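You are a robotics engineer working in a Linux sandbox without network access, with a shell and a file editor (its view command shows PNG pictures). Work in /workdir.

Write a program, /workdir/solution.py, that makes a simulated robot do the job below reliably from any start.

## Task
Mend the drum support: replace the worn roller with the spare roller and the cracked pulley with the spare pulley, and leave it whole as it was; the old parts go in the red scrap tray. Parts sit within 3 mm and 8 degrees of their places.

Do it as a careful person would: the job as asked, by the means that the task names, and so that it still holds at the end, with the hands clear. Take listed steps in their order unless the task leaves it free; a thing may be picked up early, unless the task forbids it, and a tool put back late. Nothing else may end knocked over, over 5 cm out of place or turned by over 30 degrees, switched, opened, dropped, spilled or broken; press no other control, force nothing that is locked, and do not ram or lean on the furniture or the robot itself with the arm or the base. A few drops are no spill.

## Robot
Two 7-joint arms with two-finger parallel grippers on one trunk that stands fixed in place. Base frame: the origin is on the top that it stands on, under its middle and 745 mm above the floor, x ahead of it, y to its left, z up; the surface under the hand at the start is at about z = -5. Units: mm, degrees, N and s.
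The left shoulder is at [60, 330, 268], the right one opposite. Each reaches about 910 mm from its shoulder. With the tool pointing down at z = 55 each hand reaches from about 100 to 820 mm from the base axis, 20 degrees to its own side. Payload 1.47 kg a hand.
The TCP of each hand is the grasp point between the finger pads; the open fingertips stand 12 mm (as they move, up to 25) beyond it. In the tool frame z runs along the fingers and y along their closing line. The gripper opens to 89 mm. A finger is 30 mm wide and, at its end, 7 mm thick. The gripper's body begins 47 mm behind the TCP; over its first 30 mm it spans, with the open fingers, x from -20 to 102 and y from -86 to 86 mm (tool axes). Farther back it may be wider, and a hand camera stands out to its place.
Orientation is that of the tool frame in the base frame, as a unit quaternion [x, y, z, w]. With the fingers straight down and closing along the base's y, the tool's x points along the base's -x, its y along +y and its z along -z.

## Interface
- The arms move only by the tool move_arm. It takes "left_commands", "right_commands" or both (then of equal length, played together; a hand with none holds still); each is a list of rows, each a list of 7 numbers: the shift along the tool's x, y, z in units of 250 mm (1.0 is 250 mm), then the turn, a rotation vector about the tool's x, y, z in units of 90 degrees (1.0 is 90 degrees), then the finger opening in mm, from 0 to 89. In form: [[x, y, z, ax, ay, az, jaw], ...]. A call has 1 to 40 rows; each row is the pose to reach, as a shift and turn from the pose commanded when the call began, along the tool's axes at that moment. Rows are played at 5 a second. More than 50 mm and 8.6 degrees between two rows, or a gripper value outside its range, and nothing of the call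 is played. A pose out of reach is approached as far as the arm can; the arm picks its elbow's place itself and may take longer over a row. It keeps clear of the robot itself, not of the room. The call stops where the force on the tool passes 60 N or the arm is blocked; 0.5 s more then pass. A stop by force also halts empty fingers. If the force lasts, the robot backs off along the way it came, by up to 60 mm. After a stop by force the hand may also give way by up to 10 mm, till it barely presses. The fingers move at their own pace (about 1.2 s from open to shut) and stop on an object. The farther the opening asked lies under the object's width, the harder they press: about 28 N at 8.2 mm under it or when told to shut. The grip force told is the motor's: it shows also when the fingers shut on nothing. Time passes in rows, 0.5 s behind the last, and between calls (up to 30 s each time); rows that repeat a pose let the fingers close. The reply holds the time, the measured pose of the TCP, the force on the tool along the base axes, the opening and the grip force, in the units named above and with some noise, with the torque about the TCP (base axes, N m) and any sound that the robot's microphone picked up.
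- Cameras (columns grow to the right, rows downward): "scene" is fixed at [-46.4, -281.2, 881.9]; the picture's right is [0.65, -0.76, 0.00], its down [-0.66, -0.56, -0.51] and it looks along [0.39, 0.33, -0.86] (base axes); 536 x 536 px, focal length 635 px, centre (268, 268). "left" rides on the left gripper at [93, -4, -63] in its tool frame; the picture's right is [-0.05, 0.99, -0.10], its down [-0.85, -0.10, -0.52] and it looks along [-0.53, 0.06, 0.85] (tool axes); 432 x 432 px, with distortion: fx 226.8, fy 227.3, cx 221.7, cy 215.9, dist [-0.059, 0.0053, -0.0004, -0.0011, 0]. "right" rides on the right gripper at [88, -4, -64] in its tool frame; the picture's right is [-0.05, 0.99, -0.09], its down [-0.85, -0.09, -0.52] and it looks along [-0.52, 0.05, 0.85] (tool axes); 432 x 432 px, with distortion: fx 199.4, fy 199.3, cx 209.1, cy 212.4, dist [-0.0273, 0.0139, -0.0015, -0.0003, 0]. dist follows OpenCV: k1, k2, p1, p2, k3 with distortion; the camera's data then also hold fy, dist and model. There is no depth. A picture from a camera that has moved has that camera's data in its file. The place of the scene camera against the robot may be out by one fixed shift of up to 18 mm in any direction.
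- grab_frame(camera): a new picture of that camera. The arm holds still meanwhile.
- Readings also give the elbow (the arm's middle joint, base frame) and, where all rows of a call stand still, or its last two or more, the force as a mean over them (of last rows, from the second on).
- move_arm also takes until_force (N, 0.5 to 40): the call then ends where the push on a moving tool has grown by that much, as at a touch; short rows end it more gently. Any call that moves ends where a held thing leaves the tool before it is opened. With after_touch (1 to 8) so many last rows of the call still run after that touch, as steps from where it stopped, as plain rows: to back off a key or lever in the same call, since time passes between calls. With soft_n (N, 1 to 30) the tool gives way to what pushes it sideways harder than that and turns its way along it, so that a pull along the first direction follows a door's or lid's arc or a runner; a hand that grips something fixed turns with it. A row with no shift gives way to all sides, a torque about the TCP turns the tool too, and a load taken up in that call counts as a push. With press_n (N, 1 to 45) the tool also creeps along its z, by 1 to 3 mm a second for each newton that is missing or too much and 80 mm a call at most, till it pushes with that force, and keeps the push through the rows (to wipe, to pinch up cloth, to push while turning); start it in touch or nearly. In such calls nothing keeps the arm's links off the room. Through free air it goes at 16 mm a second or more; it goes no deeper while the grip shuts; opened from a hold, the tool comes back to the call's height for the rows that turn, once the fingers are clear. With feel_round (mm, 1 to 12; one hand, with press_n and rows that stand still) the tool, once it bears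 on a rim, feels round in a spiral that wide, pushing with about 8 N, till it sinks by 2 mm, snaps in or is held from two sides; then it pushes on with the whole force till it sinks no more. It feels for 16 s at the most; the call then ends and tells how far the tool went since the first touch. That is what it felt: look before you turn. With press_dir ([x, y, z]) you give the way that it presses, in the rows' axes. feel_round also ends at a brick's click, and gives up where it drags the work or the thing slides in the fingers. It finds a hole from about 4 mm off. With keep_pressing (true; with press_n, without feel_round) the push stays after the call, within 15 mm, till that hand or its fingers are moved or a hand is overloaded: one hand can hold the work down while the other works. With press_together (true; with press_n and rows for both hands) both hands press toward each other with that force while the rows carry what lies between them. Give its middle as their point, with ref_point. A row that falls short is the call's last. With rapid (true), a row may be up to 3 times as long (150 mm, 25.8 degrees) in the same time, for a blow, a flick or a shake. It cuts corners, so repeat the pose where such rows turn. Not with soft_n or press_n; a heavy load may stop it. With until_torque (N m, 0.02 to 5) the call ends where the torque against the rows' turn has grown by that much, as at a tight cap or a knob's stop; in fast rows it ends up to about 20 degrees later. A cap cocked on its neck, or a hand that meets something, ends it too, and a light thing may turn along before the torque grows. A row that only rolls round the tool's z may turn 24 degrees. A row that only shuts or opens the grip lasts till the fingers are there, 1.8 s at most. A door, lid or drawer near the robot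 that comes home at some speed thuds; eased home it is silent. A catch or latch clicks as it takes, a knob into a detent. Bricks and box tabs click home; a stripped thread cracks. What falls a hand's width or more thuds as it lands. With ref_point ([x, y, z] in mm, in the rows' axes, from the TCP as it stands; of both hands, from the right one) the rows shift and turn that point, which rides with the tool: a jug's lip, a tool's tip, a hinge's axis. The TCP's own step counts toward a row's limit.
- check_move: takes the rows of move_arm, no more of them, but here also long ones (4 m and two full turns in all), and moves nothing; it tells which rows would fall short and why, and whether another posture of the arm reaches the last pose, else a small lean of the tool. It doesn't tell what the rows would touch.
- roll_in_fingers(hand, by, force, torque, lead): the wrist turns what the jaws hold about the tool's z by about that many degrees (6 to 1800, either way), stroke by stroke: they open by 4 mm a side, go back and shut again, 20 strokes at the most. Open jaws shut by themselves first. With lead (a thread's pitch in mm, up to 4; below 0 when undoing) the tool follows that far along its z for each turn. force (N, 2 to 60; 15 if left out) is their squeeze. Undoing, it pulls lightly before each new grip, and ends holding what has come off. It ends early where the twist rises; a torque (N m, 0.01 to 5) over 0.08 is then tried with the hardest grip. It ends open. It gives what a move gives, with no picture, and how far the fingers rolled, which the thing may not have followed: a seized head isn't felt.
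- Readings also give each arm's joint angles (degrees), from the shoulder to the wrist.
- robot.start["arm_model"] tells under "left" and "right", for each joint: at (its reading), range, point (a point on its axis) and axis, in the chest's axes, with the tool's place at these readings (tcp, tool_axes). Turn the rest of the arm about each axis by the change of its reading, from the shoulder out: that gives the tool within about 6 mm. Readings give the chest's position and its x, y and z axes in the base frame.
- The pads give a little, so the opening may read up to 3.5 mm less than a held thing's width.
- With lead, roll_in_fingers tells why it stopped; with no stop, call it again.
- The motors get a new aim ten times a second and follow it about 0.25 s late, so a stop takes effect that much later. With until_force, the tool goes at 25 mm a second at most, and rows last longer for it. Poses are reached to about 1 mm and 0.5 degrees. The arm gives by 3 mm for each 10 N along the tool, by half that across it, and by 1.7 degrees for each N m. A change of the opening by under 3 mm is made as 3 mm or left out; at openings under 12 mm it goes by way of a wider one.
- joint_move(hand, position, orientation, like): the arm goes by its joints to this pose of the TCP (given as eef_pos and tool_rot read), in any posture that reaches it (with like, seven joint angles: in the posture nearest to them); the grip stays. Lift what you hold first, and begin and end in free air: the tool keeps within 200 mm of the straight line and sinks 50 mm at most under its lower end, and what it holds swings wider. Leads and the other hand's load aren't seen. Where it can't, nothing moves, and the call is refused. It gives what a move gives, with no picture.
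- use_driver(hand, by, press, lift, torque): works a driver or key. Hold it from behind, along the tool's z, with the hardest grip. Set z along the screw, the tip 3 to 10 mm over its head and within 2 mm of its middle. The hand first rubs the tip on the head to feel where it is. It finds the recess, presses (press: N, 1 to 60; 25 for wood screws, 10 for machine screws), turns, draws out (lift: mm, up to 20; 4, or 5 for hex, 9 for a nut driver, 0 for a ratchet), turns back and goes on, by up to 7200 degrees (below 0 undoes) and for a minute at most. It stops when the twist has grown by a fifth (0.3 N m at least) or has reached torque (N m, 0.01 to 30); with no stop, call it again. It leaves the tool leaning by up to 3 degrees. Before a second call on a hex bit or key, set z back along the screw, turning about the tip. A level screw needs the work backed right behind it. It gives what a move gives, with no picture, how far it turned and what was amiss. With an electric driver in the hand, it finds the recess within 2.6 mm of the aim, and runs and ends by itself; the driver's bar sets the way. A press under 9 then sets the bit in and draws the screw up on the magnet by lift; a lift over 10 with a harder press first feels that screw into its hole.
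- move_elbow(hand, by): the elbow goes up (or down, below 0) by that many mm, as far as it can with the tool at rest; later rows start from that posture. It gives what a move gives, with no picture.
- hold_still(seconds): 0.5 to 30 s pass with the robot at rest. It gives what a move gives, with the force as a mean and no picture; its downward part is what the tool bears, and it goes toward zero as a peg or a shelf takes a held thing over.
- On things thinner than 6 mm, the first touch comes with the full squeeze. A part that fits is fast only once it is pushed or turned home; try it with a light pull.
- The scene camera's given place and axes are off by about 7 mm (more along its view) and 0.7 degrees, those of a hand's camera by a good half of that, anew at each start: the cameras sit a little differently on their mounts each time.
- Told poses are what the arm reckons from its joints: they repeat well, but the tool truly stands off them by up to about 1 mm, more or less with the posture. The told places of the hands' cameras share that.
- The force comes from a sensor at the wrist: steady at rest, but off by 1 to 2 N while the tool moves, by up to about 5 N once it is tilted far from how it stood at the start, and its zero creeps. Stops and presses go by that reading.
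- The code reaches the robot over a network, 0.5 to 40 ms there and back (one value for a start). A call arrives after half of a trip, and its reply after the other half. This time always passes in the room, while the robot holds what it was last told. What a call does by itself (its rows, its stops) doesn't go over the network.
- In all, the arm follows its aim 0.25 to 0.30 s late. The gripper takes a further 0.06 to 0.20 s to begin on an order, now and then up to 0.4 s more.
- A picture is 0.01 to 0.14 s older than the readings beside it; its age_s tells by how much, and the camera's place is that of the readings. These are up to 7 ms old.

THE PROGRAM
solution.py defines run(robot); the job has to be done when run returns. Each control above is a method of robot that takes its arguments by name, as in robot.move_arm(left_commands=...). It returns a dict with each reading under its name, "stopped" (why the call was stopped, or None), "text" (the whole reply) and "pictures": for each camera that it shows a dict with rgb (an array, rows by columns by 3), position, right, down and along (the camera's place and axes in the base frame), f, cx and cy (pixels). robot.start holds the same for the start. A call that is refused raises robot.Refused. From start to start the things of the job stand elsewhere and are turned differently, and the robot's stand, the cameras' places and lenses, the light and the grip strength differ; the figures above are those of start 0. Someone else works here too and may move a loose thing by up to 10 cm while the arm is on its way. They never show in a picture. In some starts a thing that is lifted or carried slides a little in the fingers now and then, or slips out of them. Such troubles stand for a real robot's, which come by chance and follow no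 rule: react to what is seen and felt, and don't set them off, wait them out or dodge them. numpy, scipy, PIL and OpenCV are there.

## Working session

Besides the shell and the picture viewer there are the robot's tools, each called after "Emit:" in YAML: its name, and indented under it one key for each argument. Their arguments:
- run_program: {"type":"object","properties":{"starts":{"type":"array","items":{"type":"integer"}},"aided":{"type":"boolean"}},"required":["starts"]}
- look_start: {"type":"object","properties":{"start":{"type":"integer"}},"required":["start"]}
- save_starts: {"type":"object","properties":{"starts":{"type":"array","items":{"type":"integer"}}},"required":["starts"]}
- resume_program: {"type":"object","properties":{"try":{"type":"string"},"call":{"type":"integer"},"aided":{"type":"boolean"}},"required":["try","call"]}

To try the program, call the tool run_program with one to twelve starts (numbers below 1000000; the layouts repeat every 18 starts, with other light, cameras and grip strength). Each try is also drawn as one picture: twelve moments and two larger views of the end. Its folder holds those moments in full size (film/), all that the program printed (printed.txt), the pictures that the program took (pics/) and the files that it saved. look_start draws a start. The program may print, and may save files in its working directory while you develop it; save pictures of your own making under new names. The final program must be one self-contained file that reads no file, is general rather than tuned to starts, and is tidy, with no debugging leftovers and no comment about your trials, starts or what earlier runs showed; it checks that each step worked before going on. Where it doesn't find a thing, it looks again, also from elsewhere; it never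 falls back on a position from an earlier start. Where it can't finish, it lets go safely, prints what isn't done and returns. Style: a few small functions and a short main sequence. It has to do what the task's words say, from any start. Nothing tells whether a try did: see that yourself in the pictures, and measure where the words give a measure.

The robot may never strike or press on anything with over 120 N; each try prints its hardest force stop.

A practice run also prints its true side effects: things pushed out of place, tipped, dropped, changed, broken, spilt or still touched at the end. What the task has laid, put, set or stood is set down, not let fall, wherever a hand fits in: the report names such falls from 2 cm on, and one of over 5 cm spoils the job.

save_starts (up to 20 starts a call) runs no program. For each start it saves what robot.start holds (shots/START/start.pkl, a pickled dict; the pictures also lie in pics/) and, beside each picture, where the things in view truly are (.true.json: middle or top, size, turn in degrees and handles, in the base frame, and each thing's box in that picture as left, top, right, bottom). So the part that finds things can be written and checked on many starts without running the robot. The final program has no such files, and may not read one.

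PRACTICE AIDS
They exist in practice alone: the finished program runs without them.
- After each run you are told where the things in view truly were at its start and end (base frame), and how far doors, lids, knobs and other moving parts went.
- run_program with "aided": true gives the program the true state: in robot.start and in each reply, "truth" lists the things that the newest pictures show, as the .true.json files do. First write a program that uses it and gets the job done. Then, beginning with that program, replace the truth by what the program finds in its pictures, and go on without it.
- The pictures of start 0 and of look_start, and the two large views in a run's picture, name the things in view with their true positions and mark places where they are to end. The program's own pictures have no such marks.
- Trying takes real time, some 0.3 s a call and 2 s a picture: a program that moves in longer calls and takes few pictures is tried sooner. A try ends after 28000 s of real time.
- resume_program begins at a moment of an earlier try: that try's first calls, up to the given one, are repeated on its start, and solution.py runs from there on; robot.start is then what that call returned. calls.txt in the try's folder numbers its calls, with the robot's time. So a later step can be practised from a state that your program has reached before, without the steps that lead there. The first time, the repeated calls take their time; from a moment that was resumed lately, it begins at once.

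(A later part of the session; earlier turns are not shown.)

```bash
cd /workdir && wc -l dev/main.py && sed -n 1,330p dev/main.py
```

```text
1024 dev/main.py
"""Mend the drum support: swap the worn roller and the cracked pulley for the spares.

All parts are round, so they are found by fitting their rims to the edges in the hand
cameras' pictures. Lengths are in mm, angles in degrees and forces in N. The sizes given
here are nominal ones; the kit's real scale is measured from the spacing of its shafts.
"""
from collections import namedtuple
from dataclasses import dataclass, field, replace
from itertools import product

import cv2
import numpy as np
from scipy.linalg import block_diag
from scipy.optimize import least_squares
from scipy.spatial.transform import Rotation

# waist: radius at half height; rims: (radius, depth under the top face), the outer two last;
# colours: (colour, radius on the top face), the outer one last
Kind = namedtuple("Kind", "name radius height waist rims colours")
ROLLER_SHAPE = 29, 22, 28.7, ((8.5, 0), (20.5, 0), (28.5, 0), (28.7, 18.5))
PULLEY_SHAPE = 26, 22, 22, ((6.4, 0), (25.8, 0), (25.8, 21))
CAP = Kind("cap", 15, 20, 14.7, ((14.7, 0), (14.7, 19)), (("blue", 10),))
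CAP_BORE = CAP._replace(waist=6.3, rims=((6.3, 0),))
COLLAR = Kind("collar", 12.5, 11, 12.2, ((6.3, 0), (12.2, 0), (12.2, 10)), (("brass", 9.5),))
ROLLER = Kind("sound roller", *ROLLER_SHAPE, (("white", 16), ("black", 25)))
WORN_ROLLER = Kind("worn roller", *ROLLER_SHAPE, (("brown", 14), ("brown", 25)))
PULLEY = Kind("sound pulley", *PULLEY_SHAPE, (("white", 13), ("white", 23)))
CRACKED_PULLEY = Kind("cracked pulley", *PULLEY_SHAPE, (("yellow", 20),))

LAB_RANGES = {
    "blue": ((10, -15, -128), (95, 60, -20)),
    "brass": ((20, -18, 0), (101, 28, 128)),
    "white": ((55, -20, -20), (101, 18, 32)),
    "black": ((-1, -12, -14), (42, 12, 14)),
    "brown": ((15, -5, 1), (80, 28, 58)),
    "yellow": ((35, -22, 33), (101, 26, 128)),
    "red": ((8, 30, 8), (80, 128, 70)),
}

SPACING = 100                                # from shaft to shaft
WHEEL_FOOT = 22.4                            # heights are counted from the kit's board
SHAFT_TOP = {-1: 70, 0: 59, 1: 70}           # by seat: right, middle, left
LEVELS = (-8.5, 0, 16, 22.4, 44.4, 55.4)     # table, board, plate and places on a shaft
TRAY_FLOOR, TRAY_RIM = 3, 30
BOARD_BACK = 230                             # what shows farther behind the support is on the leaflet
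UPRIGHT = np.cos(np.radians(14))
WRIST = 258                                  # from the TCP
FOLDED = 217                                 # the wrist comes no nearer to its shoulder
LEAN_RANGE = (-42, 24)                       # within it the gripper's body clears the bench
TRIES = 8

UP = np.array([0.0, 0.0, 1.0])
SLIDE, SINK, TIP, TURN = np.split(np.eye(6), [2, 3, 5])   # motions: a shift, then a turn
RING = np.array([[np.cos(a), np.sin(a), 0] for a in np.radians(np.arange(0, 360, 10))])
AXES = [Rotation.from_euler("yz", [tilt, bearing], degrees=True).apply(UP)   # spread over all ways to lie
        for tilt, end, step in ((0, 1, 1), (20, 360, 45), (45, 360, 24), (90, 180, 20))
        for bearing in range(0, end, step)]


class Setback(Exception):
    """A step did not work out."""


def require(condition, trouble):
    if not condition:
        raise Setback(trouble)


def unit(vectors):
    return vectors / np.maximum(np.linalg.norm(vectors, axis=-1, keepdims=True), 1e-9)


def apart(a, b):
    """Level distance between points."""
    return np.linalg.norm((a - b)[..., :2], axis=-1)


def at_height(point, z):
    return np.array([point[0], point[1], z])


def turned(angle, vectors):
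    return Rotation.from_euler("z", angle, degrees=True).apply(vectors)


def pointing_down(yaw, lean=0.0, roll=0.0):
    """Tool orientation; a positive lean takes the wrist over to the camera's side."""
    return Rotation.from_euler("ZYX", [yaw, -lean, roll], degrees=True) * Rotation.from_quat([0, 1, 0, 0])


def righting(axis):
    """For a part's axis in the tool frame: the lean that stands it up best, and the tilt that is left."""
    lean = (np.degrees(np.arctan2(-axis[0], -axis[2])) + 225) % 360 - 225
    return np.clip(lean, *LEAN_RANGE), abs(lean - np.clip(lean, *LEAN_RANGE))


def best(scored):
    """The (thing, score) with the highest score."""
    return max(scored, key=lambda pair: pair[1])


def fingertip(gap):
    """How far the fingertips stand beyond the TCP at this opening."""
    return np.interp(gap, [0, 20, 40, 50, 60, 75, 89], [24.3, 24.9, 24, 22.6, 21, 17.1, 12.1])


# ---------------------------------------------------------------- pictures

def edge_field(lab):
    """Edge directions as (cos, sin) of twice the normal's angle, about 1 long on an edge."""
    gx, gy = cv2.Scharr(lab, -1, 1, 0) / 32, cv2.Scharr(lab, -1, 0, 1) / 32
    xx, yy, xy = (gx * gx).sum(2), (gy * gy).sum(2), (gx * gy).sum(2)
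    peak = cv2.GaussianBlur(cv2.dilate(xx + yy, np.ones((3, 3))), (0, 0), 0.7)
    return np.dstack([xx - yy, 2 * xy]) / (peak + 1)[..., None]


def coloured(lab, colour):
    low, high = LAB_RANGES[colour]
    return ((lab > low) & (lab < high)).all(-1).astype(np.float32)


def level_grid(centre, reach):
    """A level square of points 1 mm apart, x along its rows."""
    steps = np.arange(-reach, reach + 1.0)
    return centre + np.stack(np.meshgrid(steps, steps, 0.0), -1)[:, :, 0]


def peaks(grid, score, least, window):
    """The grid points at the eight highest local peaks of a score."""
    found = (score > least) & (score == cv2.dilate(score, np.ones((window, window))))
    return grid[found][np.argsort(-score[found])[:8]]


def ring_mean(image, radius, weight=np.ones_like):
    """The mean over a ring round each pixel, weighted by a function of twice the bearing."""
    y, x = np.mgrid[-36:37, -36:37]
    ring = np.exp(-2 * (np.hypot(x, y) - radius) ** 2)
    return cv2.filter2D(image, -1, ring * weight(2 * np.arctan2(y, x)) / ring.sum())


class View:
    """One picture and the camera that took it."""

    def __init__(self, picture, mount):
        self.picture = picture
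        rgb = cv2.GaussianBlur(np.asarray(picture["rgb"], np.float32) / 255, (0, 0), 0.8)
        self.lab = cv2.cvtColor(rgb, cv2.COLOR_RGB2Lab)
        self.edges = edge_field(self.lab)
        self.correct(mount)

    def correct(self, mount):
        """Shift and turn the told camera pose by the camera's error on its mount."""
        axes = np.array([self.picture[key] for key in ("right", "down", "along")], float)
        self.eye = self.picture["position"] + mount[:3] @ axes
        self.axes = Rotation.from_rotvec(mount[3:], degrees=True).as_matrix() @ axes

    def project(self, points):
        lens = self.picture
        local = (points - self.eye) @ self.axes.T
        x, y = np.moveaxis(np.clip(local[..., :2] / np.maximum(local[..., 2:], 1), -3, 3), -1, 0)
        k1, k2, p1, p2, k3 = lens.get("dist", np.zeros(5))
        r2 = np.minimum(x * x + y * y, 4)
        gain = 1 + r2 * (k1 + r2 * (k2 + r2 * k3))
        u = x * gain + 2 * p1 * x * y + p2 * (r2 + 2 * x * x)
        v = y * gain + 2 * p2 * x * y + p1 * (r2 + 2 * y * y)
        return np.stack([lens["cx"] + lens["f"] * u, lens["cy"] + lens.get("fy", lens["f"]) * v], -1)

    def sample(self, image, points, unseen=0.0):
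        """The image's values at a two-dimensional array of points."""
        pixels = self.project(points).astype(np.float32)
        return cv2.remap(image, pixels, None, cv2.INTER_LINEAR, borderValue=unseen)

    def clutter(self, points):
        """For each row of points, the share that does not lie on plain ground."""
        busy = (np.linalg.norm(self.edges, axis=2) > 0.6) | (self.lab[..., 0] < 14)
        busy = cv2.dilate(busy.astype(np.float32), np.ones((3, 3)))
        return self.sample(busy, points, unseen=1.0).mean(1)

    def near_face(self, kind, scale, centre, axis):
        """Middle, normal and spokes of the flat face that a part turns to the camera."""
        normal = axis if axis @ (self.eye - centre) > 0 else -axis
        spokes = Rotation.align_vectors([normal], [UP])[0].apply(RING)
        return centre + normal * kind.height * scale / 2, normal, spokes

    def likeness(self, part, scale):
        """How much of a part's face, or else of its side, has the colours that it should have."""
        face, normal, ring = self.near_face(part.kind, scale, part.centre, part.axis)
        samples = [(colour, face + ring * radius * scale) for colour, radius in part.kind.colours]
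        if normal @ unit(self.eye - part.centre) < 0.55:
            front = ring[ring @ unit(self.eye - part.centre) > 0.4]
            samples = [(samples[-1][0], part.centre + front * part.kind.waist * scale)]
        return min(coloured(self.sample(self.lab, points[None]), colour).mean() for colour, points in samples)

    def sightings(self, kind, scale, near, reach):
        """Centres of the upright parts of a kind round a point and level with it, best first."""
        rise = UP * kind.height * scale / 2
        grid = level_grid(near + rise, reach)
        lab = cv2.GaussianBlur(self.sample(self.lab, grid), (0, 0), 0.7)
        cos, sin = cv2.split(edge_field(lab))
        score = np.mean([ring_mean(cos, radius * scale, np.cos) + ring_mean(sin, radius * scale, np.sin)
                         for radius, depth in kind.rims if depth == 0], 0)
        for colour, radius in kind.colours:
            score *= ring_mean(coloured(lab, colour), radius * scale) > 0.65
        return peaks(grid, score, 0.3, 21) - rise

    def blobs(self, kind, scale, near, reach):
        """Places round a point where something of a part's colour and size stands out, best first."""
        grid, size = level_grid(near, reach)[::3, ::3], kind.radius * scale / 3
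        lab = self.sample(self.lab, grid, unseen=(-9, 0, 0))
        mask = np.max([coloured(lab, colour) for colour, _ in kind.colours], 0)
        lab, mask = (cv2.GaussianBlur(image, (0, 0), 0.3 * size) for image in (lab, mask))
        around = [np.roll(lab, shift, (0, 1)) for shift in np.round(RING[::2, :2] * 1.5 * size).astype(int)]
        score = np.linalg.norm(lab - around, axis=3).min(0) * (mask > 0.5)
        return peaks(grid, score, 9, 11)

    def outline(self, kind, scale, centre, axis):
        """Points on the visible edges of a part, and the edges' directions there."""
        face, normal, ring = self.near_face(kind, scale, centre, axis)
        side_on = normal @ unit(self.eye - centre) < 0.55
        points, tangents = [], []
        for radius, depth in np.array(kind.rims[-2:] if side_on else kind.rims) * scale:
            outward = ring[(ring @ (self.eye - face) > radius) | (depth == 0)]
            points.append(face - normal * depth + outward * radius)
            tangents.append(np.cross(normal, outward))
        if side_on:
            flank = unit(np.cross(normal, self.eye - centre)) * kind.waist * scale
            points += [np.linspace(face, 2 * centre - face, 18)[3:-3] + side * flank for side in (1, -1)]
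            tangents += [normal] * 24
        return np.vstack(points), np.vstack(tangents)


def fit(views, shapes, scale, motions, reach, axis=UP):
    """Move (kind, centre) shapes as one body till their outlines lie on the pictures' edges.

    Returns the best mix of the given motions (shift, then turn about the shapes' middle)
    and the share of the outline that finds an edge there.
    """
    pivot = np.mean([centre for _, centre in shapes], 0)
    outlines = [np.hstack([view.outline(kind, scale, centre, axis) for kind, centre in shapes]) for view in views]
    random, motion = np.random.default_rng(0), np.zeros(6)
    for spread in np.geomspace(reach, 0.15, 8):
        trials = np.vstack([motion, motion + random.uniform(-spread, spread, (400, len(motions))) @ motions])
        turns = Rotation.from_rotvec(-trials[:, 3:], degrees=True).as_matrix()
        hits = []
        for view, (points, tangents) in zip(views, outlines):
            moved = (points - pivot) @ turns + (pivot + trials[:, :3])[:, None]
            tx, ty = unit(view.project(moved[0] + 0.1 * tangents @ turns[0]) - view.project(moved[0])).T
            hits.append((view.sample(view.edges, moved) * np.c_[ty * ty - tx * tx, -2 * tx * ty]).sum(2))
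        scores = np.hstack(hits).clip(0).mean(1)
        motion = trials[scores.argmax()]
    return motion, scores.max()


# ---------------------------------------------------------------- the things and the hands

@dataclass(eq=False)
class Part:
    kind: Kind
    centre: np.ndarray = None                          # where it last was, if off the support
    axis: np.ndarray = field(default_factory=UP.copy)  # toward the face that belongs on top
    blocked_yaws: list = field(default_factory=list)   # grasps that met an obstacle
    tried_places: list = field(default_factory=list)   # where it was to be parked before

    def stand(self, scale):
        """How high the centre is above the lowest point."""
        return scale * (self.kind.radius * np.hypot(*self.axis[:2]) + self.kind.height / 2 * abs(self.axis[2]))

    def fitted(self, views, scale, motions, reach):
        """A copy of the part, moved to where it fits some views best, and its score there."""
        motion, score = fit(views, [(self.kind, self.centre)], scale, motions, reach, self.axis)
        axis = Rotation.from_rotvec(motion[3:], degrees=True).apply(self.axis)
        return replace(self, centre=self.centre + motion[:3], axis=axis), score


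@dataclass
class Support:
    origin: np.ndarray   # on the board under the middle shaft
    yaw: float           # the direction from its front to its back
    scale: float
    stacks: dict         # the parts on each seat, lowest first

    def point(self, along, back=0.0, up=0.0):
        return self.origin + turned(self.yaw, [back, along, up]) * self.scale

    def local(self, points):
        """(back, along, up) of points."""
        return turned(-self.yaw, points - self.origin) / self.scale

    def place(self, seat, part):
        """The centre of a part on a seat, where it is or would come next."""
        stack = self.stacks[seat]
        below = stack[:stack.index(part)] if part in stack else stack
        return self.point(seat * SPACING, up=WHEEL_FOOT + sum(p.kind.height for p in below) + part.kind.height / 2)

    def bears(self, point, level):
        """Whether a part could rest at this level there: on the bench, the plate or a shaft."""
        back, along, _ = np.abs(self.local(point))
        if level >= WHEEL_FOOT:
            return np.hypot(back, min(along, abs(along - SPACING))) < 6
        return level <= 0 or (back < 55 and along < 160)

    def hits(self, points):
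        """Which points lie in the plate, the flange at its back, a shaft or a mounted part."""
        back, along, up = self.local(points).T
        on_shaft = np.hypot(back, (along + SPACING / 2) % SPACING - SPACING / 2) < 9
        hit = (abs(along) < 158) & (abs(back - 6) < 49) & (up < np.select([on_shaft, back > 44], [72, 45], 14))
        for kind, centre in self.shapes():
            hit |= (apart(points, centre) < kind.radius + 3) & (points[:, 2] < centre[2] + kind.height)
        return hit

    def seat_of(self, part):
        return next((seat for seat, stack in self.stacks.items() if part in stack), None)

    def shapes(self, which=slice(None)):
        """(kind, centre) of the mounted parts."""
        return [(part.kind, self.place(seat, part)) for seat, stack in self.stacks.items() for part in stack[which]]

    def tops(self):
        return self.shapes(slice(-1, None))

    def cap_top(self, seat):
        return self.place(seat, self.stacks[seat][-1]) + UP * CAP.height * self.scale / 2


class Hand:
    """One arm with its gripper and camera; side is 1 for the left and -1 for the right."""

    def __init__(self, robot, side):
        self.robot, self.side, self.name = robot, side, "left" if side > 0 else "right"
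        self.shoulder = np.array([60.0, 330.0 * side, 268.0])
```

```bash
cd /workdir && sed -n 330,660p dev/main.py
```

```text
        self.shoulder = np.array([60.0, 330.0 * side, 268.0])
        self.mount = np.zeros(6)
        self.jaw, self.resting, self.snapped = 89.0, False, False
        self.load = self.load_offset = self.load_axis = None   # its pose is kept in the tool frame
        self.read(robot.start)
        self.clear_z = 200.0   # from this height on, the fingers pass over the work

    def read(self, reply, aim=None):
        """Take in a reply; a position that was aimed at and reached steadies the reading."""
        self.pos = np.array(reply[self.name + "_eef_pos"], float)
        if aim is not None and not reply["stopped"] and np.linalg.norm(aim - self.pos) < 2:
            self.pos += 0.6 * (aim - self.pos)
        self.rot = Rotation.from_quat(reply[self.name + "_tool_rot"])
        self.elbow_out = self.side * (reply[self.name + "_elbow"][1] - self.shoulder[1])
        self.gap, self.pull = reply[self.name + "_finger_gap"], -reply[self.name + "_force"][2]
        self.snapped |= any(line.startswith("heard") and "snap" in line for line in reply["text"].splitlines())
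        if self.load:
            self.load.centre = self.pos + self.rot.apply(self.load_offset)
            self.load.axis = self.rot.apply(self.load_axis)
            if "left the tool" in reply["text"] or self.gap < self.jaw + 3:
                self.load = None
                raise Setback("it slipped out of the fingers")
        return reply["stopped"]

    def play(self, rows, aim=None, **options):
        self.resting = False
        return self.read(self.robot.move_arm(**{self.name + "_commands": rows}, **options), aim)

    def angles(self):
        """Yaw, lean and roll, the yaw counted round the way that the wrist can turn."""
        yaw, pitch, roll = (self.rot * pointing_down(0).inv()).as_euler("ZYX", degrees=True)
        return np.array([self.side * ((self.side * yaw + 20) % 360 - 20), -pitch, roll])

    def bearing(self, point):
        """How far inward from straight ahead the arm swings to reach a point."""
        x, y, _ = point - self.shoulder
        return np.degrees(np.arctan2(-self.side * y, x))

    def easy_yaw(self, point, facing):
        """A yaw that keeps the camera in front of the work and the wrist off its stop."""
        return self.side * max(self.side * facing + 35, 65 - self.bearing(point))

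    @property
    def load_lean(self):
        return righting(self.load_axis)[0] if self.load else 0.0

    def to_bring(self, centre, yaw):
        """Where the TCP goes for the load, if there is one, to have its centre there."""
        return centre - pointing_down(yaw, self.load_lean).apply(self.load_offset) if self.load else centre

    def rows(self, pos, yaw=None, lean=0.0, step=30):
        start = self.angles()
        turn = np.zeros(3) if yaw is None else [yaw, lean, 0] - start
        count = int(min(40, 1 + max(np.linalg.norm(pos - self.pos) / step, np.linalg.norm(turn) / 7.5)))
        rows = []
        for share in np.arange(1, count + 1) / count:
            shift = self.rot.inv().apply(pos - self.pos) * share
            twist = (self.rot.inv() * pointing_down(*(start + turn * share))).as_rotvec(degrees=True)
            rows.append(np.r_[shift / 250, twist / 90, self.jaw].tolist())
        return rows

    def move(self, pos, yaw=None, lean=0.0, step=30):
        rows = self.rows(pos, yaw, lean, step)
        stopped = self.play((rows + rows[-1:])[:40], pos)
        require(not stopped, f"the {self.name} arm was stopped: {stopped}")

    def rise(self, more=0):
        if self.pos[2] < self.clear_z + more - 3:
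            self.move(at_height(self.pos, self.clear_z + more), step=10 if self.load else 20)

    def swing(self, pos, yaw, lean=0.0):
        """Go a long way by the joints, into a posture with the elbow inward, away from the room."""
        wrist = pos - pointing_down(yaw, lean).apply([0, 0, WRIST])
        bearing, tuck = self.bearing(wrist), np.interp(apart(wrist, self.shoulder), [280, 380, 440], [55, 35, 0])
        posture = [bearing - tuck, -20, tuck, 130, 0, 60, bearing + self.side * yaw - 190]
        self.rise(40)
        try:
            reply = self.robot.joint_move(hand=self.name, position=pos.tolist(), like=list(map(float, posture)),
                                          orientation=pointing_down(yaw, lean).as_quat().tolist())
        except self.robot.Refused:
            return self.move(pos, yaw, lean, step=10)
        require(not self.read(reply, pos), f"the {self.name} arm was stopped: {reply['stopped']}")

    def travel(self, pos, yaw, lean=0.0):
        """Go to a point, or to above it, passing over the work."""
        if apart(pos, self.pos) > 115 or abs([yaw, lean, 0] - self.angles()).max() > 30 or self.elbow_out > 0:
            self.swing(at_height(pos, max(pos[2], self.clear_z + 40)), yaw, lean)
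        self.rise()
        self.move(at_height(pos, max(pos[2], self.clear_z)), yaw, lean)

    def reaches(self, pos, yaw, lean):
        reply = self.robot.check_move(**{self.name + "_commands": self.rows(pos, yaw, lean)})
        return "every row is in reach" in reply["text"]

    def feel_to(self, pos, force=4):
        """Go slowly toward a point till something is touched."""
        self.play(self.rows(pos, step=force), pos, until_force=force)

    def press(self, force, seconds, **options):
        self.play([[0, 0, 0, 0, 0, 0, self.jaw]] * int(np.clip(5 * seconds, 2, 40)), press_n=force,
                  press_dir=self.rot.inv().apply(-UP).tolist(), **options)

    def set_jaw(self, opening):
        self.jaw = float(np.clip(opening, 0, 89))
        self.play([[0, 0, 0, 0, 0, 0, self.jaw]] * 2, self.pos)

    def release(self):
        self.load = None
        self.set_jaw(self.gap + 10)

    def look(self):
        return View(self.robot.grab_frame(camera=self.name)["pictures"][self.name], self.mount)

    def look_at(self, point, height, facing, slant=22, turn=0):
        """Look at a point from a height above it, slanting by an angle from the vertical."""
        yaw = self.easy_yaw(point, facing) + self.side * turn
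        pos = point + turned(yaw, [90 - height * np.tan(np.radians(slant)), 0, height - 63])
        pos += unit(at_height(pos - self.shoulder, 0)) * max(0, FOLDED + 23 - apart(pos, self.shoulder))
        if not self.load:
            self.jaw = 89.0
        self.travel(pos, yaw)
        return self.look()


class Job:
    """The two hands and what is known about the things."""

    def __init__(self, robot):
        self.robot = robot
        self.hands = {side: Hand(robot, side) for side in (1, -1)}
        kinds = {-1: (ROLLER, COLLAR, CAP), 0: (CRACKED_PULLEY, CAP), 1: (ROLLER, COLLAR, CAP)}
        self.support = Support(np.zeros(3), 0.0, 1.0, {seat: list(map(Part, kinds[seat])) for seat in kinds})
        self.spares = [Part(ROLLER), Part(PULLEY)]
        self.parts = sum(self.support.stacks.values(), self.spares)
        self.worn_seat = self.tray = None
        self.setbacks = 0   # in the present step

    def lying_about(self, but):
        """The parts other than one that are known to be off the support."""
        return [part for part in self.parts
                if part is not but and part.centre is not None and self.support.seat_of(part) is None]

    def holder(self, part):
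        return next((hand for hand in self.hands.values() if hand.load is part), None)

    def rest(self, hand):
        if not hand.resting:
            pos = at_height(self.support.point(310 * hand.side, 50), 240)
            hand.swing(pos, hand.easy_yaw(pos, self.support.yaw), hand.load_lean)
            hand.resting = True

    def use(self, side):
        """The hand of one side, with the other one out of its way."""
        self.rest(self.hands[-side])
        return self.hands[side]

    def hand_for(self, *points):
        return self.use(1 if self.support.local(np.mean(points, 0))[1] > -45 else -1)


# ---------------------------------------------------------------- finding the support

def match_support(view, support, near, reach, tolerance):
    """The support as placed by the top parts of its two outermost stacks, or None."""
    seats = [seat for seat, stack in support.stacks.items() if stack]
    tops = support.tops()
    right, left = (view.sightings(kind, support.scale, at_height(near, centre[2]), reach)
                   for kind, centre in (tops[0], tops[-1]))
    guesses = [(None, 0.3)]
    for a, b in product(right, left):
        scale = apart(a, b) / (SPACING * (seats[-1] - seats[0]))
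        yaw = np.degrees(np.arctan2(a[0] - b[0], b[1] - a[1]))
        if abs(scale - support.scale) < tolerance and abs(yaw - support.yaw) < 75:
            origin = at_height(a + (a - b) * seats[0] / (seats[-1] - seats[0]), support.origin[2])
            guess = replace(support, origin=origin, yaw=yaw, scale=scale)
            guesses.append((guess, fit([view], guess.shapes(), scale, SLIDE, 2)[1]))
    return best(guesses)[0]


def find_support(job):
    """Look the bench over till the support is seen, and take its height by touch."""
    for hand in job.hands.values():
        hand.swing(np.array([330.0, 270.0 * hand.side, 260.0]), 50 * hand.side)
    hand, nominal = job.hands[1], job.support
    for x, y in ((340, 20), (340, 140), (340, -90), (260, 20), (420, 20)):
        view = hand.look_at(np.array([x, y, 60.0]), 320, 0)
        guesses = (match_support(view, replace(nominal, scale=scale), np.array([x, y, 0.0]), 330, 0.08)
                   for scale in (0.97, 0.9, 1.04))
        job.support = next(filter(None, guesses), nominal)
        if job.support is not nominal:
            break
    require(job.support is not nominal, "the drum support is not to be seen")
    support, hand = job.support, job.use(1)
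    touch = support.cap_top(0) + UP * fingertip(0)
    for each in job.hands.values():
        each.clear_z = touch[2] + 45
    hand.jaw = 0.0
    hand.travel(touch, hand.easy_yaw(touch, support.yaw))
    hand.feel_to(touch - UP * 20, force=3)
    require(hand.pos[2] > touch[2] - 18, "the middle cap was not felt")
    support.origin[2] += hand.pos[2] - touch[2]
    for each in job.hands.values():
        each.clear_z = hand.pos[2] + 26


def adjust(job, hand, seen):
    """Solve for the support's place and size and the camera's mount from (view, seat, pixel)."""
    touched = job.support.cap_top(0)[2]

    def misfit(values):
        support = job.support
        support.origin[:2], support.yaw, support.scale, hand.mount = values[:2], values[2], values[3], values[4:]
        support.origin[2] += touched - support.cap_top(0)[2]
        errors = [hand.mount / [4, 4, 5, 0.4, 0.4, 0.4]]
        for view, seat, pixel in seen:
            view.correct(hand.mount)
            centre = support.place(seat, support.stacks[seat][-1])
            errors.append((view.project(centre) - pixel) * np.linalg.norm(centre - view.eye) / view.picture["f"] / 0.4)
        return np.concatenate(errors)

    first = np.r_[job.support.origin[:2], job.support.yaw, job.support.scale, hand.mount]
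    misfit(least_squares(misfit, first, loss="soft_l1", x_scale="jac").x)


def calibrate(job, hand):
    """Learn how a camera sits on its hand by looking at the three caps from several sides."""
    support, views, seen = job.support, [], []
    for height, slant, turn in ((270, 20, 0), (170, 25, 90), (150, 25, 170), (115, 38, 170),
                                (115, 38, 85), (115, 38, 0), (150, 25, 0)):
        view = hand.look_at(support.cap_top(0), height, support.yaw, slant, turn)
        views.append(view)
        for seat, (_, centre) in zip(support.stacks, support.tops()):
            for rough in view.sightings(CAP, support.scale, centre, 45)[:1]:
                shift, score = fit([view], [(CAP, rough)], support.scale, SLIDE, 2)
                if score > 0.55:
                    seen.append((view, seat, view.project(rough + shift[:3])))
        if len(seen) > 2:
            adjust(job, hand, seen)
    require(len(seen) > 9, f"the {hand.name} camera does not see the caps well")
    return views[0]


def survey(job):
    """Find the support, calibrate both cameras on it and tell which roller is worn."""
    find_support(job)
    views = [calibrate(job, job.use(side)) for side in (1, -1)]
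    support = job.support

    def tyre_lightness(seat):
        tyre = support.point(seat * SPACING, up=WHEEL_FOOT + ROLLER.height) + RING[None] * 25 * support.scale
        return np.median([view.sample(view.lab, tyre)[..., 0] for view in views])

    job.worn_seat = max((1, -1), key=tyre_lightness)
    require(tyre_lightness(job.worn_seat) > tyre_lightness(-job.worn_seat) + 6, "neither roller looks worn")
    support.stacks[job.worn_seat][0].kind = WORN_ROLLER


def locate_support(job, hand):
    """See where the support stands now: it is loose on its board."""
    support = job.support
    for height, turn in ((150, 0), (220, 40), (300, 0)):
        view = hand.look_at(support.point(0, up=SHAFT_TOP[0]), height, support.yaw, 22, turn)
        seen = match_support(view, support, support.origin, 250, 0.04)
        if seen:
            seen.scale = support.scale
            motion, _ = fit([view], seen.tops(), seen.scale, [*SLIDE, *TURN], 1.5)
            pivot = np.mean([centre for _, centre in seen.tops()], 0)
            support.origin = pivot + motion[:3] + turned(motion[5], seen.origin - pivot)
            support.yaw = seen.yaw + motion[5]
            return view
    raise Setback("the support is not to be seen as it should be")


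def see_load(job, hand, view, likely):
    """See how the load sits in the fingers; other motions than the likely ones must fit clearly better."""
    part, scale, across = hand.load, job.support.scale, hand.rot.apply([0, 1, 0])
    ray = unit(part.centre - view.eye)
    any_way = block_diag([2 * ray, np.cross(ray, across) / 3, across / 4], 3 * across)
    moved, score = part.fitted([view], scale, likely, 2)
    tilted, tilted_score = moved.fitted([view], scale, any_way, 4)
    seen, _ = best([(part, 0.3), (moved, score), (tilted, tilted_score - 0.13)])
    part.centre = seen.centre
    if np.linalg.norm(seen.axis - part.axis) > np.radians(4):
        part.axis = seen.axis
    hand.load_offset, hand.load_axis = hand.rot.inv().apply([part.centre - hand.pos, part.axis])


def line_up(job, hand, seat, z):
    """Bring the load, or else the empty fingers, to height z over a shaft."""
    support = job.support
    yaw = hand.easy_yaw(support.point(seat * SPACING), support.yaw)

    def aim():
        return hand.to_bring(at_height(support.point(seat * SPACING), z), yaw)

    hand.travel(aim(), yaw, hand.load_lean)
    hand.feel_to(aim())
    view = hand.look()
    shift, score = fit([view], support.shapes(), support.scale, SLIDE, 1.5)
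    if score > 0.15 and np.linalg.norm(shift) < 3:
        support.origin = support.origin + shift[:3]
    if hand.load:
        see_load(job, hand, view, 7 * SINK)
    hand.move(at_height(aim(), max(aim()[2], hand.pos[2])), yaw, hand.load_lean)


# ---------------------------------------------------------------- finding loose things

def search(job, point, height, slant):
    """Views of a point, then of its surroundings, then of the whole board, each with its aim."""
    support = job.support
    back, along, up = support.local(point)
    around = [(along + a, back + b) for a, b in ((0, 0), (0, -110), (-110, 0), (110, 0), (0, 110))]
    board = [(a, b) for a in (-300, 0, 300) for b in (-80, 60)]
    yield job.hand_for(point).look_at(point, height, support.yaw, slant), point
    for index, (a, b) in enumerate(around + board):
        aim = support.point(np.clip(a, -360, 360), np.clip(b, -150, 90), up)
        yield job.hand_for(aim).look_at(aim, 320, support.yaw, turn=0 if index % 2 else 50), aim


def best_pose(views, kind, scale, near):
    """A part near a point that stands, leans or lies as fits some views best, and its score."""
    ray = unit(near - views[0].eye)
    motions, poses = [*SLIDE * kind.radius / 25, np.r_[ray, 0, 0, 0], *TIP, *TURN], []
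    for axis in AXES:
        part = Part(kind, axis=axis)
        part.centre = near + ray / ray[2] * (part.stand(scale) - 0.8 * kind.radius)
        part, score = part.fitted(views, scale, motions, 10)
        poses.append((part, score * (views[0].likeness(part, scale) > 0.7)))
    return best(poses)
```

```bash
cd /workdir && sed -n 660,1000p dev/main.py; cat dev/build.sh; cat dev/trace.py; cat dev/x_drop.py
```

```text
def spot(job, view, part, near, reach):
    """The likeliest such part in a view that is none of the other known ones, or None."""
    support, kind, scale = job.support, part.kind, job.support.scale
    others = [centre for other, centre in support.shapes() if other is kind]
    others += [other.centre for other in job.lying_about(but=part) if other.kind is kind]

    def unknown(finder, height):
        found = finder(kind, scale, at_height(near, support.point(0, up=height)[2]), reach)
        return [centre for centre in found if support.local(centre)[0] < BOARD_BACK
                and all(np.linalg.norm(np.cross(other - centre, unit(centre - view.eye))) > 18 for other in others)]

    seen = [(None, 0.42)]
    for level in LEVELS:
        seen += [Part(kind, centre).fitted([view], scale, SLIDE, 1.5)
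                 for centre in unknown(view.sightings, level + kind.height / 2) if support.bears(centre, level)]
    if part.centre is not None and best(seen)[1] < 0.7:
        poses = [best_pose([view], kind, scale, centre) for centre in unknown(view.blobs, 0.8 * kind.radius)]
        seen += [(pose, score - 0.08) for pose, score in poses]
    return best(seen)[0]


def inspect(job, view, part):
    """A spotted part with its right way up, or None if a look along its axis does not bear it out."""
    support, scale = job.support, job.support.scale
    if abs(part.axis[2]) < UPRIGHT:
        hand = job.hand_for(part.centre)
        turn = np.degrees(np.arctan2(part.axis[1], part.axis[0])) - hand.easy_yaw(part.centre, support.yaw)
        above, view = view, hand.look_at(part.centre, 170, support.yaw, 42, hand.side * turn % 180)
        part, score = best_pose([above, view], part.kind, scale, part.centre)
        if score < 0.42:
            return None
    part.axis = UP if abs(part.axis[2]) > UPRIGHT else part.axis * np.sign(part.axis[2])
    if part.kind is CAP:
        _, normal, _ = view.near_face(CAP, scale, part.centre, part.axis)
        _, bore_score = fit([view], [(CAP_BORE, part.centre)], scale, SLIDE, 2, part.axis)
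        part.axis = -normal if bore_score > 0.45 else normal
    return part


def find(job, part):
    """Find a loose part; returns a view from above it."""
    support = job.support
    near = support.point(-300 * np.sign(support.local(job.tray)[1])) if part.centre is None else part.centre
    near = at_height(near, support.point(0, up=part.kind.height)[2])
    for view, aim in search(job, near, *((300, 22) if part.centre is None else (200, 14))):
        seen = spot(job, view, part, aim, 240)
        if seen and (apart(seen.centre, aim) > 25 or view.eye[2] - seen.centre[2] > 250):
            view = job.hand_for(seen.centre).look_at(seen.centre, 200, support.yaw, 14)
            seen = spot(job, view, part, seen.centre, 80)
        seen = seen and inspect(job, view, seen)
        if seen:
            part.centre, part.axis = seen.centre, seen.axis
            return view
    raise Setback(f"the {part.kind.name} is not to be seen")


def find_tray(job):
    """Find the red tray; returns the view, the direction of its length and its half sizes."""
    support = job.support
    near = support.point(270, up=TRAY_RIM) if job.tray is None else job.tray
    for view, aim in search(job, near, 300, 20):
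        for _ in range(3):
            grid = level_grid(aim, 300)
            red = coloured(view.sample(view.lab, grid), "red").astype(np.uint8)
            patches, _ = cv2.findContours(red, cv2.RETR_EXTERNAL, cv2.CHAIN_APPROX_SIMPLE)
            patch = max(patches, key=cv2.contourArea, default=None)
            if patch is None or cv2.contourArea(patch) < 7000:
                break
            middle, (length, width), angle = cv2.minAreaRect(patch)
            centre = grid[0, 0] + [*middle, 0]
            if apart(centre, aim) < 25 and min(length, width) > 85:
                job.tray = centre
                return view, angle + 90 * (width > length), np.sort([length, width])[::-1] / 2
            view, aim = job.hand_for(centre).look_at(centre, 300, support.yaw, 20), centre
    raise Setback("the red tray is not to be seen")


def clearest(view, places, radius, costs=0.0):
    """Of some places, the one with the least lying on and round it."""
    disc = np.vstack([RING * r for r in np.linspace(3, radius, 14)])
    return places[np.argmin(view.clutter(places[:, None] + disc) + costs)]


def in_tray(job, part):
    find(job, part)
    _, angle, half_sizes = find_tray(job)
    return (np.abs(turned(-angle, part.centre - job.tray)[:2]) < half_sizes - 15).all()


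# ---------------------------------------------------------------- taking and leaving parts

def grasp_point(job, part, yaw, lean):
    """Where the TCP goes for the pads to cover a part with the fingertips just above its foot."""
    scale, angle = job.support.scale, np.radians(abs(lean))
    past_centre = min((part.stand(scale) - 1.5 - 15 * np.sin(angle)) / np.cos(angle), 20)
    return part.centre + pointing_down(yaw, lean).apply(UP) * (past_centre - fingertip(2 * part.kind.radius * scale))


def choose_grasp(job, hand, part, view):
    """The yaw and lean in reach that leave the gripper most room and let it stand the part upright."""
    support, radius = job.support, part.kind.radius * job.support.scale
    tips = [(x, side * (radius + y), fingertip(2 * radius))
            for x in range(-18, 19, 3) for y in range(5, 20, 2) for side in (1, -1)]
    body = [(x, y, -42) for x in range(-25, 116, 10) for y in range(-75, 76, 10)]
    easy, options = hand.easy_yaw(part.centre, support.yaw), []
    for yaw, lean in product(hand.side * np.arange(abs(easy) - 30, 300, 10), (0, 8, 16, *LEAN_RANGE)):
        pos, rot = grasp_point(job, part, yaw, lean), pointing_down(yaw, lean)
        if apart(pos - rot.apply([0, 0, WRIST]), hand.shoulder) > FOLDED:
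            axis = rot.inv().apply(part.axis)
            cost = abs(yaw - easy) / 2000 + abs(lean) / 50 + righting(axis)[1] / 25 + 10 * axis[1] ** 2
            cost += view.clutter(part.centre + turned(yaw, tips)[None] * [1, 1, 0])[0]
            cost += 3 * support.hits(pos + rot.apply(tips)).mean() + support.hits(pos + rot.apply(body)).mean() ** 0.25
            cost += sum(0.3 * np.cos(np.radians(yaw - blocked)) ** 8 for blocked in part.blocked_yaws)
            options.append((cost, yaw, lean))
    for _, yaw, lean in sorted(options)[:30]:
        if hand.reaches(grasp_point(job, part, yaw, lean), yaw, lean):
            return yaw, lean
    raise Setback(f"the {part.kind.name} is out of reach")


def grip(job, hand, part):
    """Lower the open fingers round a part, shut them and see how the part sits in them."""
    scale, (yaw, lean, _) = job.support.scale, hand.angles()
    pos = grasp_point(job, part, yaw, lean)
    hand.feel_to(pos, force=5)
    if hand.pos[2] > pos[2] + part.kind.height / 3:
        part.blocked_yaws.append(yaw)
        raise Setback("the fingers met something on their way down")
    if hand.pos[2] > pos[2] + 1:
        hand.move(hand.pos + UP * (1 + fingertip(2 * part.kind.radius * scale) - fingertip(hand.gap)))
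    hand.set_jaw(2 * part.kind.radius * scale - 11)
    if abs(hand.gap - 2 * part.kind.radius * scale) > 4.5:
        hand.set_jaw(hand.jaw + 23)
        raise Setback("it was not between the fingers")
    across = hand.rot.apply([0, 1, 0])
    hand.load, part.axis = part, unit(part.axis - across * (part.axis @ across))
    see_load(job, hand, hand.look(), SLIDE)


def hold_down(job, hand, seat):
    """Keep the support on the board with shut fingers on a cap, leaning away from the other hand."""
    yaw, lean = job.support.yaw + hand.side * 240, 20
    rot = pointing_down(yaw, lean)
    pos = job.support.cap_top(seat) - rot.apply([12, 0, fingertip(0)])
    hand.jaw = 0.0
    hand.travel(pos + UP * 35, yaw, lean)
    hand.feel_to(pos - UP * 8, force=3)
    require(abs(hand.pos[2] - pos[2]) < 6, "the support could not be held down")
    hand.press(30, 1.6, soft_n=2, keep_pressing=True)


def take_off(job, hand, part, seat):
    """Grip the top part of a stack; a cap is pulled loose while the other hand holds the support."""
    support, helper = job.support, job.hands[-hand.side]
    locate_support(job, hand)
    hand.jaw = 2 * part.kind.radius * support.scale + 12
    line_up(job, hand, seat, hand.clear_z)
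    part.centre = support.place(seat, part)
    if part.kind is CAP:
        hold_down(job, helper, seat + helper.side)
    grip(job, hand, part)
    if part.kind is CAP:
        hand.move(hand.pos + UP * 14, step=1.5)
        require(hand.pull < 5, "the cap did not come loose")
    support.stacks[seat].remove(part)
    job.rest(helper)


def pick_up(job, hand, part, view):
    """Grip a loose part, after a second look from over it has given its height."""
    support, scale = job.support, job.support.scale
    yaw, lean = choose_grasp(job, hand, part, view)
    hand.jaw = 2 * part.kind.radius * scale + 12
    hand.travel(grasp_point(job, part, yaw, lean) + UP * 50, yaw, lean)
    close = hand.look()
    seen, _ = part.fitted([view, close], scale, [*SLIDE / 3, np.r_[2 * unit(part.centre - view.eye), 0, 0, 0]], 5)
    for level in LEVELS:
        usual = support.point(0, up=level)[2] + part.stand(scale)
        if abs(usual - seen.centre[2]) < min(60 / part.kind.radius, 3.5):
            seen.centre[2] = usual
    seen, score = seen.fitted([close], scale, SLIDE, 1.5)
    require(score > 0.3 and close.likeness(seen, scale) > 0.6, "it is no longer where it was seen")
    part.centre = seen.centre
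    hand.move(at_height(grasp_point(job, part, yaw, lean), hand.pos[2]), yaw, lean)
    grip(job, hand, part)


def take(job, part, goal):
    """Get a part into the hand that suits its way to a goal, and lift it."""
    hand, seat = job.holder(part), job.support.seat_of(part)
    if seat is not None:
        hand = job.use(job.worn_seat) if part.kind is CAP else job.hand_for(job.support.place(seat, part), goal)
        take_off(job, hand, part, seat)
    elif not hand:
        view = find(job, part)
        hand, tipped = job.hand_for(part.centre, goal), part.axis[2] < UPRIGHT
        pick_up(job, hand, part, view)
        if tipped:
            park(job, part)
            raise Setback("it had tipped and was first set down turned")
    hand.rise()
    return job.use(hand.side)


def set_down(job, hand, place, yaw):
    """Lower the load on to a place till it bears, and let go."""
    part = hand.load
    hand.travel(hand.to_bring(place, yaw), yaw, hand.load_lean)
    centre = place + UP * part.stand(job.support.scale)
    hand.feel_to(hand.to_bring(centre - UP * 15, yaw))
    if part.centre[2] > centre[2] + 4:
        see_load(job, hand, hand.look(), 7 * SINK)
    require(part.centre[2] < centre[2] + 8 + 3 * job.setbacks, "something is in the way of setting it down")
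    hand.release()
    hand.rise()


def thread(job, hand, seat):
    """Slide the load down a shaft, feeling for the bore if it lands on the shaft's end."""
    support, part = job.support, hand.load
    home = support.place(seat, part)[2]
    entry = support.point(0, up=SHAFT_TOP[seat] + part.kind.height / 2)[2]
    locate_support(job, hand)
    line_up(job, hand, seat, entry + 9)
    hand.feel_to(hand.pos - UP * (part.centre[2] - home + 2))
    if part.centre[2] > entry - 3:
        hand.press(8, 0, feel_round=5)
    for force in (5, 8):
        if home + 3.5 < part.centre[2] < entry - 2:
            hand.press(force, 1 + (part.centre[2] - home) / 5, soft_n=1)
    require(part.centre[2] < home + 9, "it did not go down the shaft")
    hand.release()
    support.stacks[seat].append(part)
    hand.rise()


def press_home(job, hand, seat):
    """Push on a cap with shut fingers, harder and harder, till it clicks."""
    pos = job.support.cap_top(seat) + UP * fingertip(0)
    hand.travel(pos, hand.easy_yaw(pos, job.support.yaw))
    hand.set_jaw(0)
    hand.feel_to(pos - UP * 5, force=3)
    for force in (14, 26, 38, 45, 45):
        if not hand.snapped:
            hand.press(force, 1.4, soft_n=2)
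    if not hand.snapped:
        hand.move(hand.pos - UP * 3)   # about 10 N more than a press can give
    hand.press(2, 3, soft_n=1)         # ease off, so that the fingers do not drag the support
    hand.rise()
    require(hand.snapped, "the cap did not click")


# ---------------------------------------------------------------- the steps of the job

def park(job, part):
    """Set a part down on a free place in front of the support."""
    support, radius = job.support, part.kind.radius
    places = np.array([support.point(along, -92) for along in np.r_[75:-200:-15, 90:170:15] * job.worn_seat])
    keep_off = [(hand.shoulder, FOLDED) for hand in job.hands.values()] + [(place, 50) for place in part.tried_places]
    keep_off += [(other.centre, other.kind.radius + radius + 25) for other in job.lying_about(but=part)]
    costs = sum(np.maximum(room - apart(places, point), 0) / 50 for point, room in keep_off)
    view = (job.holder(part) or job.use(job.worn_seat)).look_at(support.point(0, -92), 250, support.yaw, 18)
    place = clearest(view, places, radius + 17, costs + np.arange(len(places)) * 0.003)
    hand = take(job, part, place)
    part.tried_places.append(place)
    set_down(job, hand, place, hand.easy_yaw(place, support.yaw))


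def scrap(job, part):
    """Lay a part in the emptier half of the tray, the fingers across its diagonal."""
    view, angle, (half_length, _) = find_tray(job)
    floor = at_height(job.tray, job.support.point(0, up=TRAY_FLOOR)[2])
    place = clearest(view, floor + np.outer([0.4, -0.4], turned(angle, [half_length, 0, 0])), 35)
    hand = take(job, part, place)
    easy = hand.easy_yaw(place, job.support.yaw)
    set_down(job, hand, place, easy + hand.side * (hand.side * (angle + 45 - easy) % 90))
    require(in_tray(job, part), "it does not lie in the tray")


def mount(job, part, seat):
    """Put a part on a shaft and check that it sits there; a cap is pressed till it clicks."""
    support = job.support
    if job.holder(part):
        park(job, part)
    hand = job.use(job.worn_seat) if part in support.stacks[seat] else take(job, part, support.place(seat, part))
    hand.snapped = False
    if hand.load:
        thread(job, hand, seat)
    if not hand.snapped:
        centre = support.place(seat, part)
        view = hand.look_at(centre, 170, support.yaw, 14)
        if not any(apart(seen, centre) < 6 for seen in view.sightings(part.kind, support.scale, centre, 50)):
            support.stacks[seat].remove(part)
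            raise Setback("it does not sit on its shaft")
        if part.kind is CAP:
            press_home(job, hand, seat)


def plan(job):
    """The steps of the job as (what is to be done, function, arguments)."""
    seat = job.worn_seat
    worn, collar, roller_cap = job.support.stacks[seat]
    cracked, pulley_cap = job.support.stacks[0]
    spare_roller, spare_pulley = job.spares
    return [
        ("take the roller's cap off", park, roller_cap),
        ("take the collar off", park, collar),
        ("scrap the worn roller", scrap, worn),
        ("fit the spare roller", mount, spare_roller, seat),
        ("take the pulley's cap off", park, pulley_cap),
        ("scrap the cracked pulley", scrap, cracked),
        ("fit the spare pulley", mount, spare_pulley, 0),
        ("put the collar back", mount, collar, seat),
        ("put the roller's cap back", mount, roller_cap, seat),
        ("put the pulley's cap back", mount, pulley_cap, 0),
        ("check that both old parts lie in the tray", check_tray, worn, cracked),
    ]


def check_tray(job, *parts):
    for part in parts:
        if job.holder(part) or not in_tray(job, part):
            scrap(job, part)


def attempt(job, title, step, *arguments):
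    """Do a step, beginning it afresh after each setback; tells whether it got done."""
    for job.setbacks in range(TRIES):
        try:
            for hand in job.hands.values():
                if job.support.seat_of(hand.load) is not None:
                    hand.release()
            for hand in job.hands.values():
                hand.rise()
            step(job, *arguments)
            return True
        except (Setback, job.robot.Refused) as trouble:
            print(f"Setback in the step '{title}': {trouble}.")
    return False
#!/bin/sh
# dev/main.py is the clean source; "build.sh t" appends the tracer
cd /workdir; if [ "$1" = t ]; then cat dev/main.py dev/trace.py > solution.py; else cp dev/main.py solution.py; fi; python3 -c "import solution"


# DEVTRACE
import pickle as _pk, time as _time
_run = run
def run(robot):
    log = []
    class Spy:
        def __getattr__(self, name):
            real = getattr(robot, name)
            if name in ('start', 'Refused'): return real
            def call(**kw):
                import inspect
                where = '>'.join(f.function for f in inspect.stack(0)[1:9][::-1] if f.function not in ('run', 'attempt', '<module>', 'play', 'main'))
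                r = real(**kw)
                keep = {k: v for k, v in r.items() if k != 'pictures'}
                keep['pics'] = {c: {k: v for k, v in p.items() if k != 'rgb'} for c, p in r.get('pictures', {}).items()}
                j = JOB[0]
                log.append(dict(call=name, where=where, kw=kw, r=keep, cpu=_time.process_time(), sup=(j.support.origin.copy(), j.support.yaw, j.support.scale),
                                mounts={h.name: h.mount.copy() for h in j.hands.values()},
                                loads={h.name: (h.load.kind.name, h.load_offset.copy(), h.load_lean) for h in j.hands.values() if h.load}))
                return r
            return call
    JOB = []
    init = Job.__init__
    def spy_init(self, robot):
        init(self, robot); JOB.append(self)
    Job.__init__ = spy_init
    try: _run(Spy())
    finally:
        Job.__init__ = init
        _pk.dump(log, open('trace.pkl', 'wb'))


def run(robot):
    job = Job(robot); survey(job); S = job.support
    worn, collar, cap = S.stacks[job.worn_seat]; cracked, cap2 = S.stacks[0]
    rng = np.random.default_rng(int(S.origin[0] * 10)); find_tray(job)
    names = ['retaining cap', 'thrust collar', 'worn roller', 'retaining cap', 'cracked pulley', 'spare roller', 'spare pulley']
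    def truth(name):
        r = robot.grab_frame(camera='scene')
        return [t for t in r['truth'] if t['name'] == name]
    for part, name in zip([cap, collar, worn, cap2, cracked] + job.spares, names):
        try:
            for h in job.hands.values(): h.rise()
            if part in (cap2, cracked): globals()['locate_support'] = lambda *a: None
            hand = take(job, part, S.point(0))
            before = [t['centre'] for t in truth(name) if t['centre'][2] < 80]
            lean = -62 if part.kind is CAP or rng.random() < .4 else 0
            p = at_height(S.point(hand.side * rng.uniform(-60, 150) - 100 * (part in job.spares and lean < 0), rng.uniform(-90, -70) if lean else rng.uniform(-70, 20)), hand.clear_z + 10)
            yaw = S.yaw + hand.side * 50
            hand.travel(p + UP * 40, yaw)
            hand.move(p - UP * (lean < 0) * 15 + [0, 60 * (lean == 0), 0], yaw, lean)
            hand.load = None; hand.load_lean = 0.; hand.jaw = hand.gap + 15
            hand.move(hand.pos - [0, 140 * (lean == 0) + 1, 0], step=25)
            hand.move(at_height(hand.pos, hand.clear_z + 40), yaw)
            near = at_height(p, S.origin[2] + 20)
            job.hand_for(near).look_at(near, 320, S.yaw)
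            r = robot.grab_frame(camera=job.hand_for(near).name)
            T = [t for t in r['truth'] + truth(name) if t['name'] == name and all(np.linalg.norm(np.subtract(t['centre'], b)) > 5 for b in before)]
            if not T: print(name, 'lost'); continue
            c = np.array(T[0]['centre']); print(name, lean, S.local(c).round(), T[0].get('tilt'))
            part.centre = c
            if c[0] > 140 and c[2] > -20 and S.local(c)[0] < 110:
                h = job.hand_for(c); h.look_at(c, 200, S.yaw, 14)
                h.travel(c + UP * 70, h.easy_yaw(c, S.yaw) + h.side * 40); h.look()
        except Setback as e: print(name, e)
```

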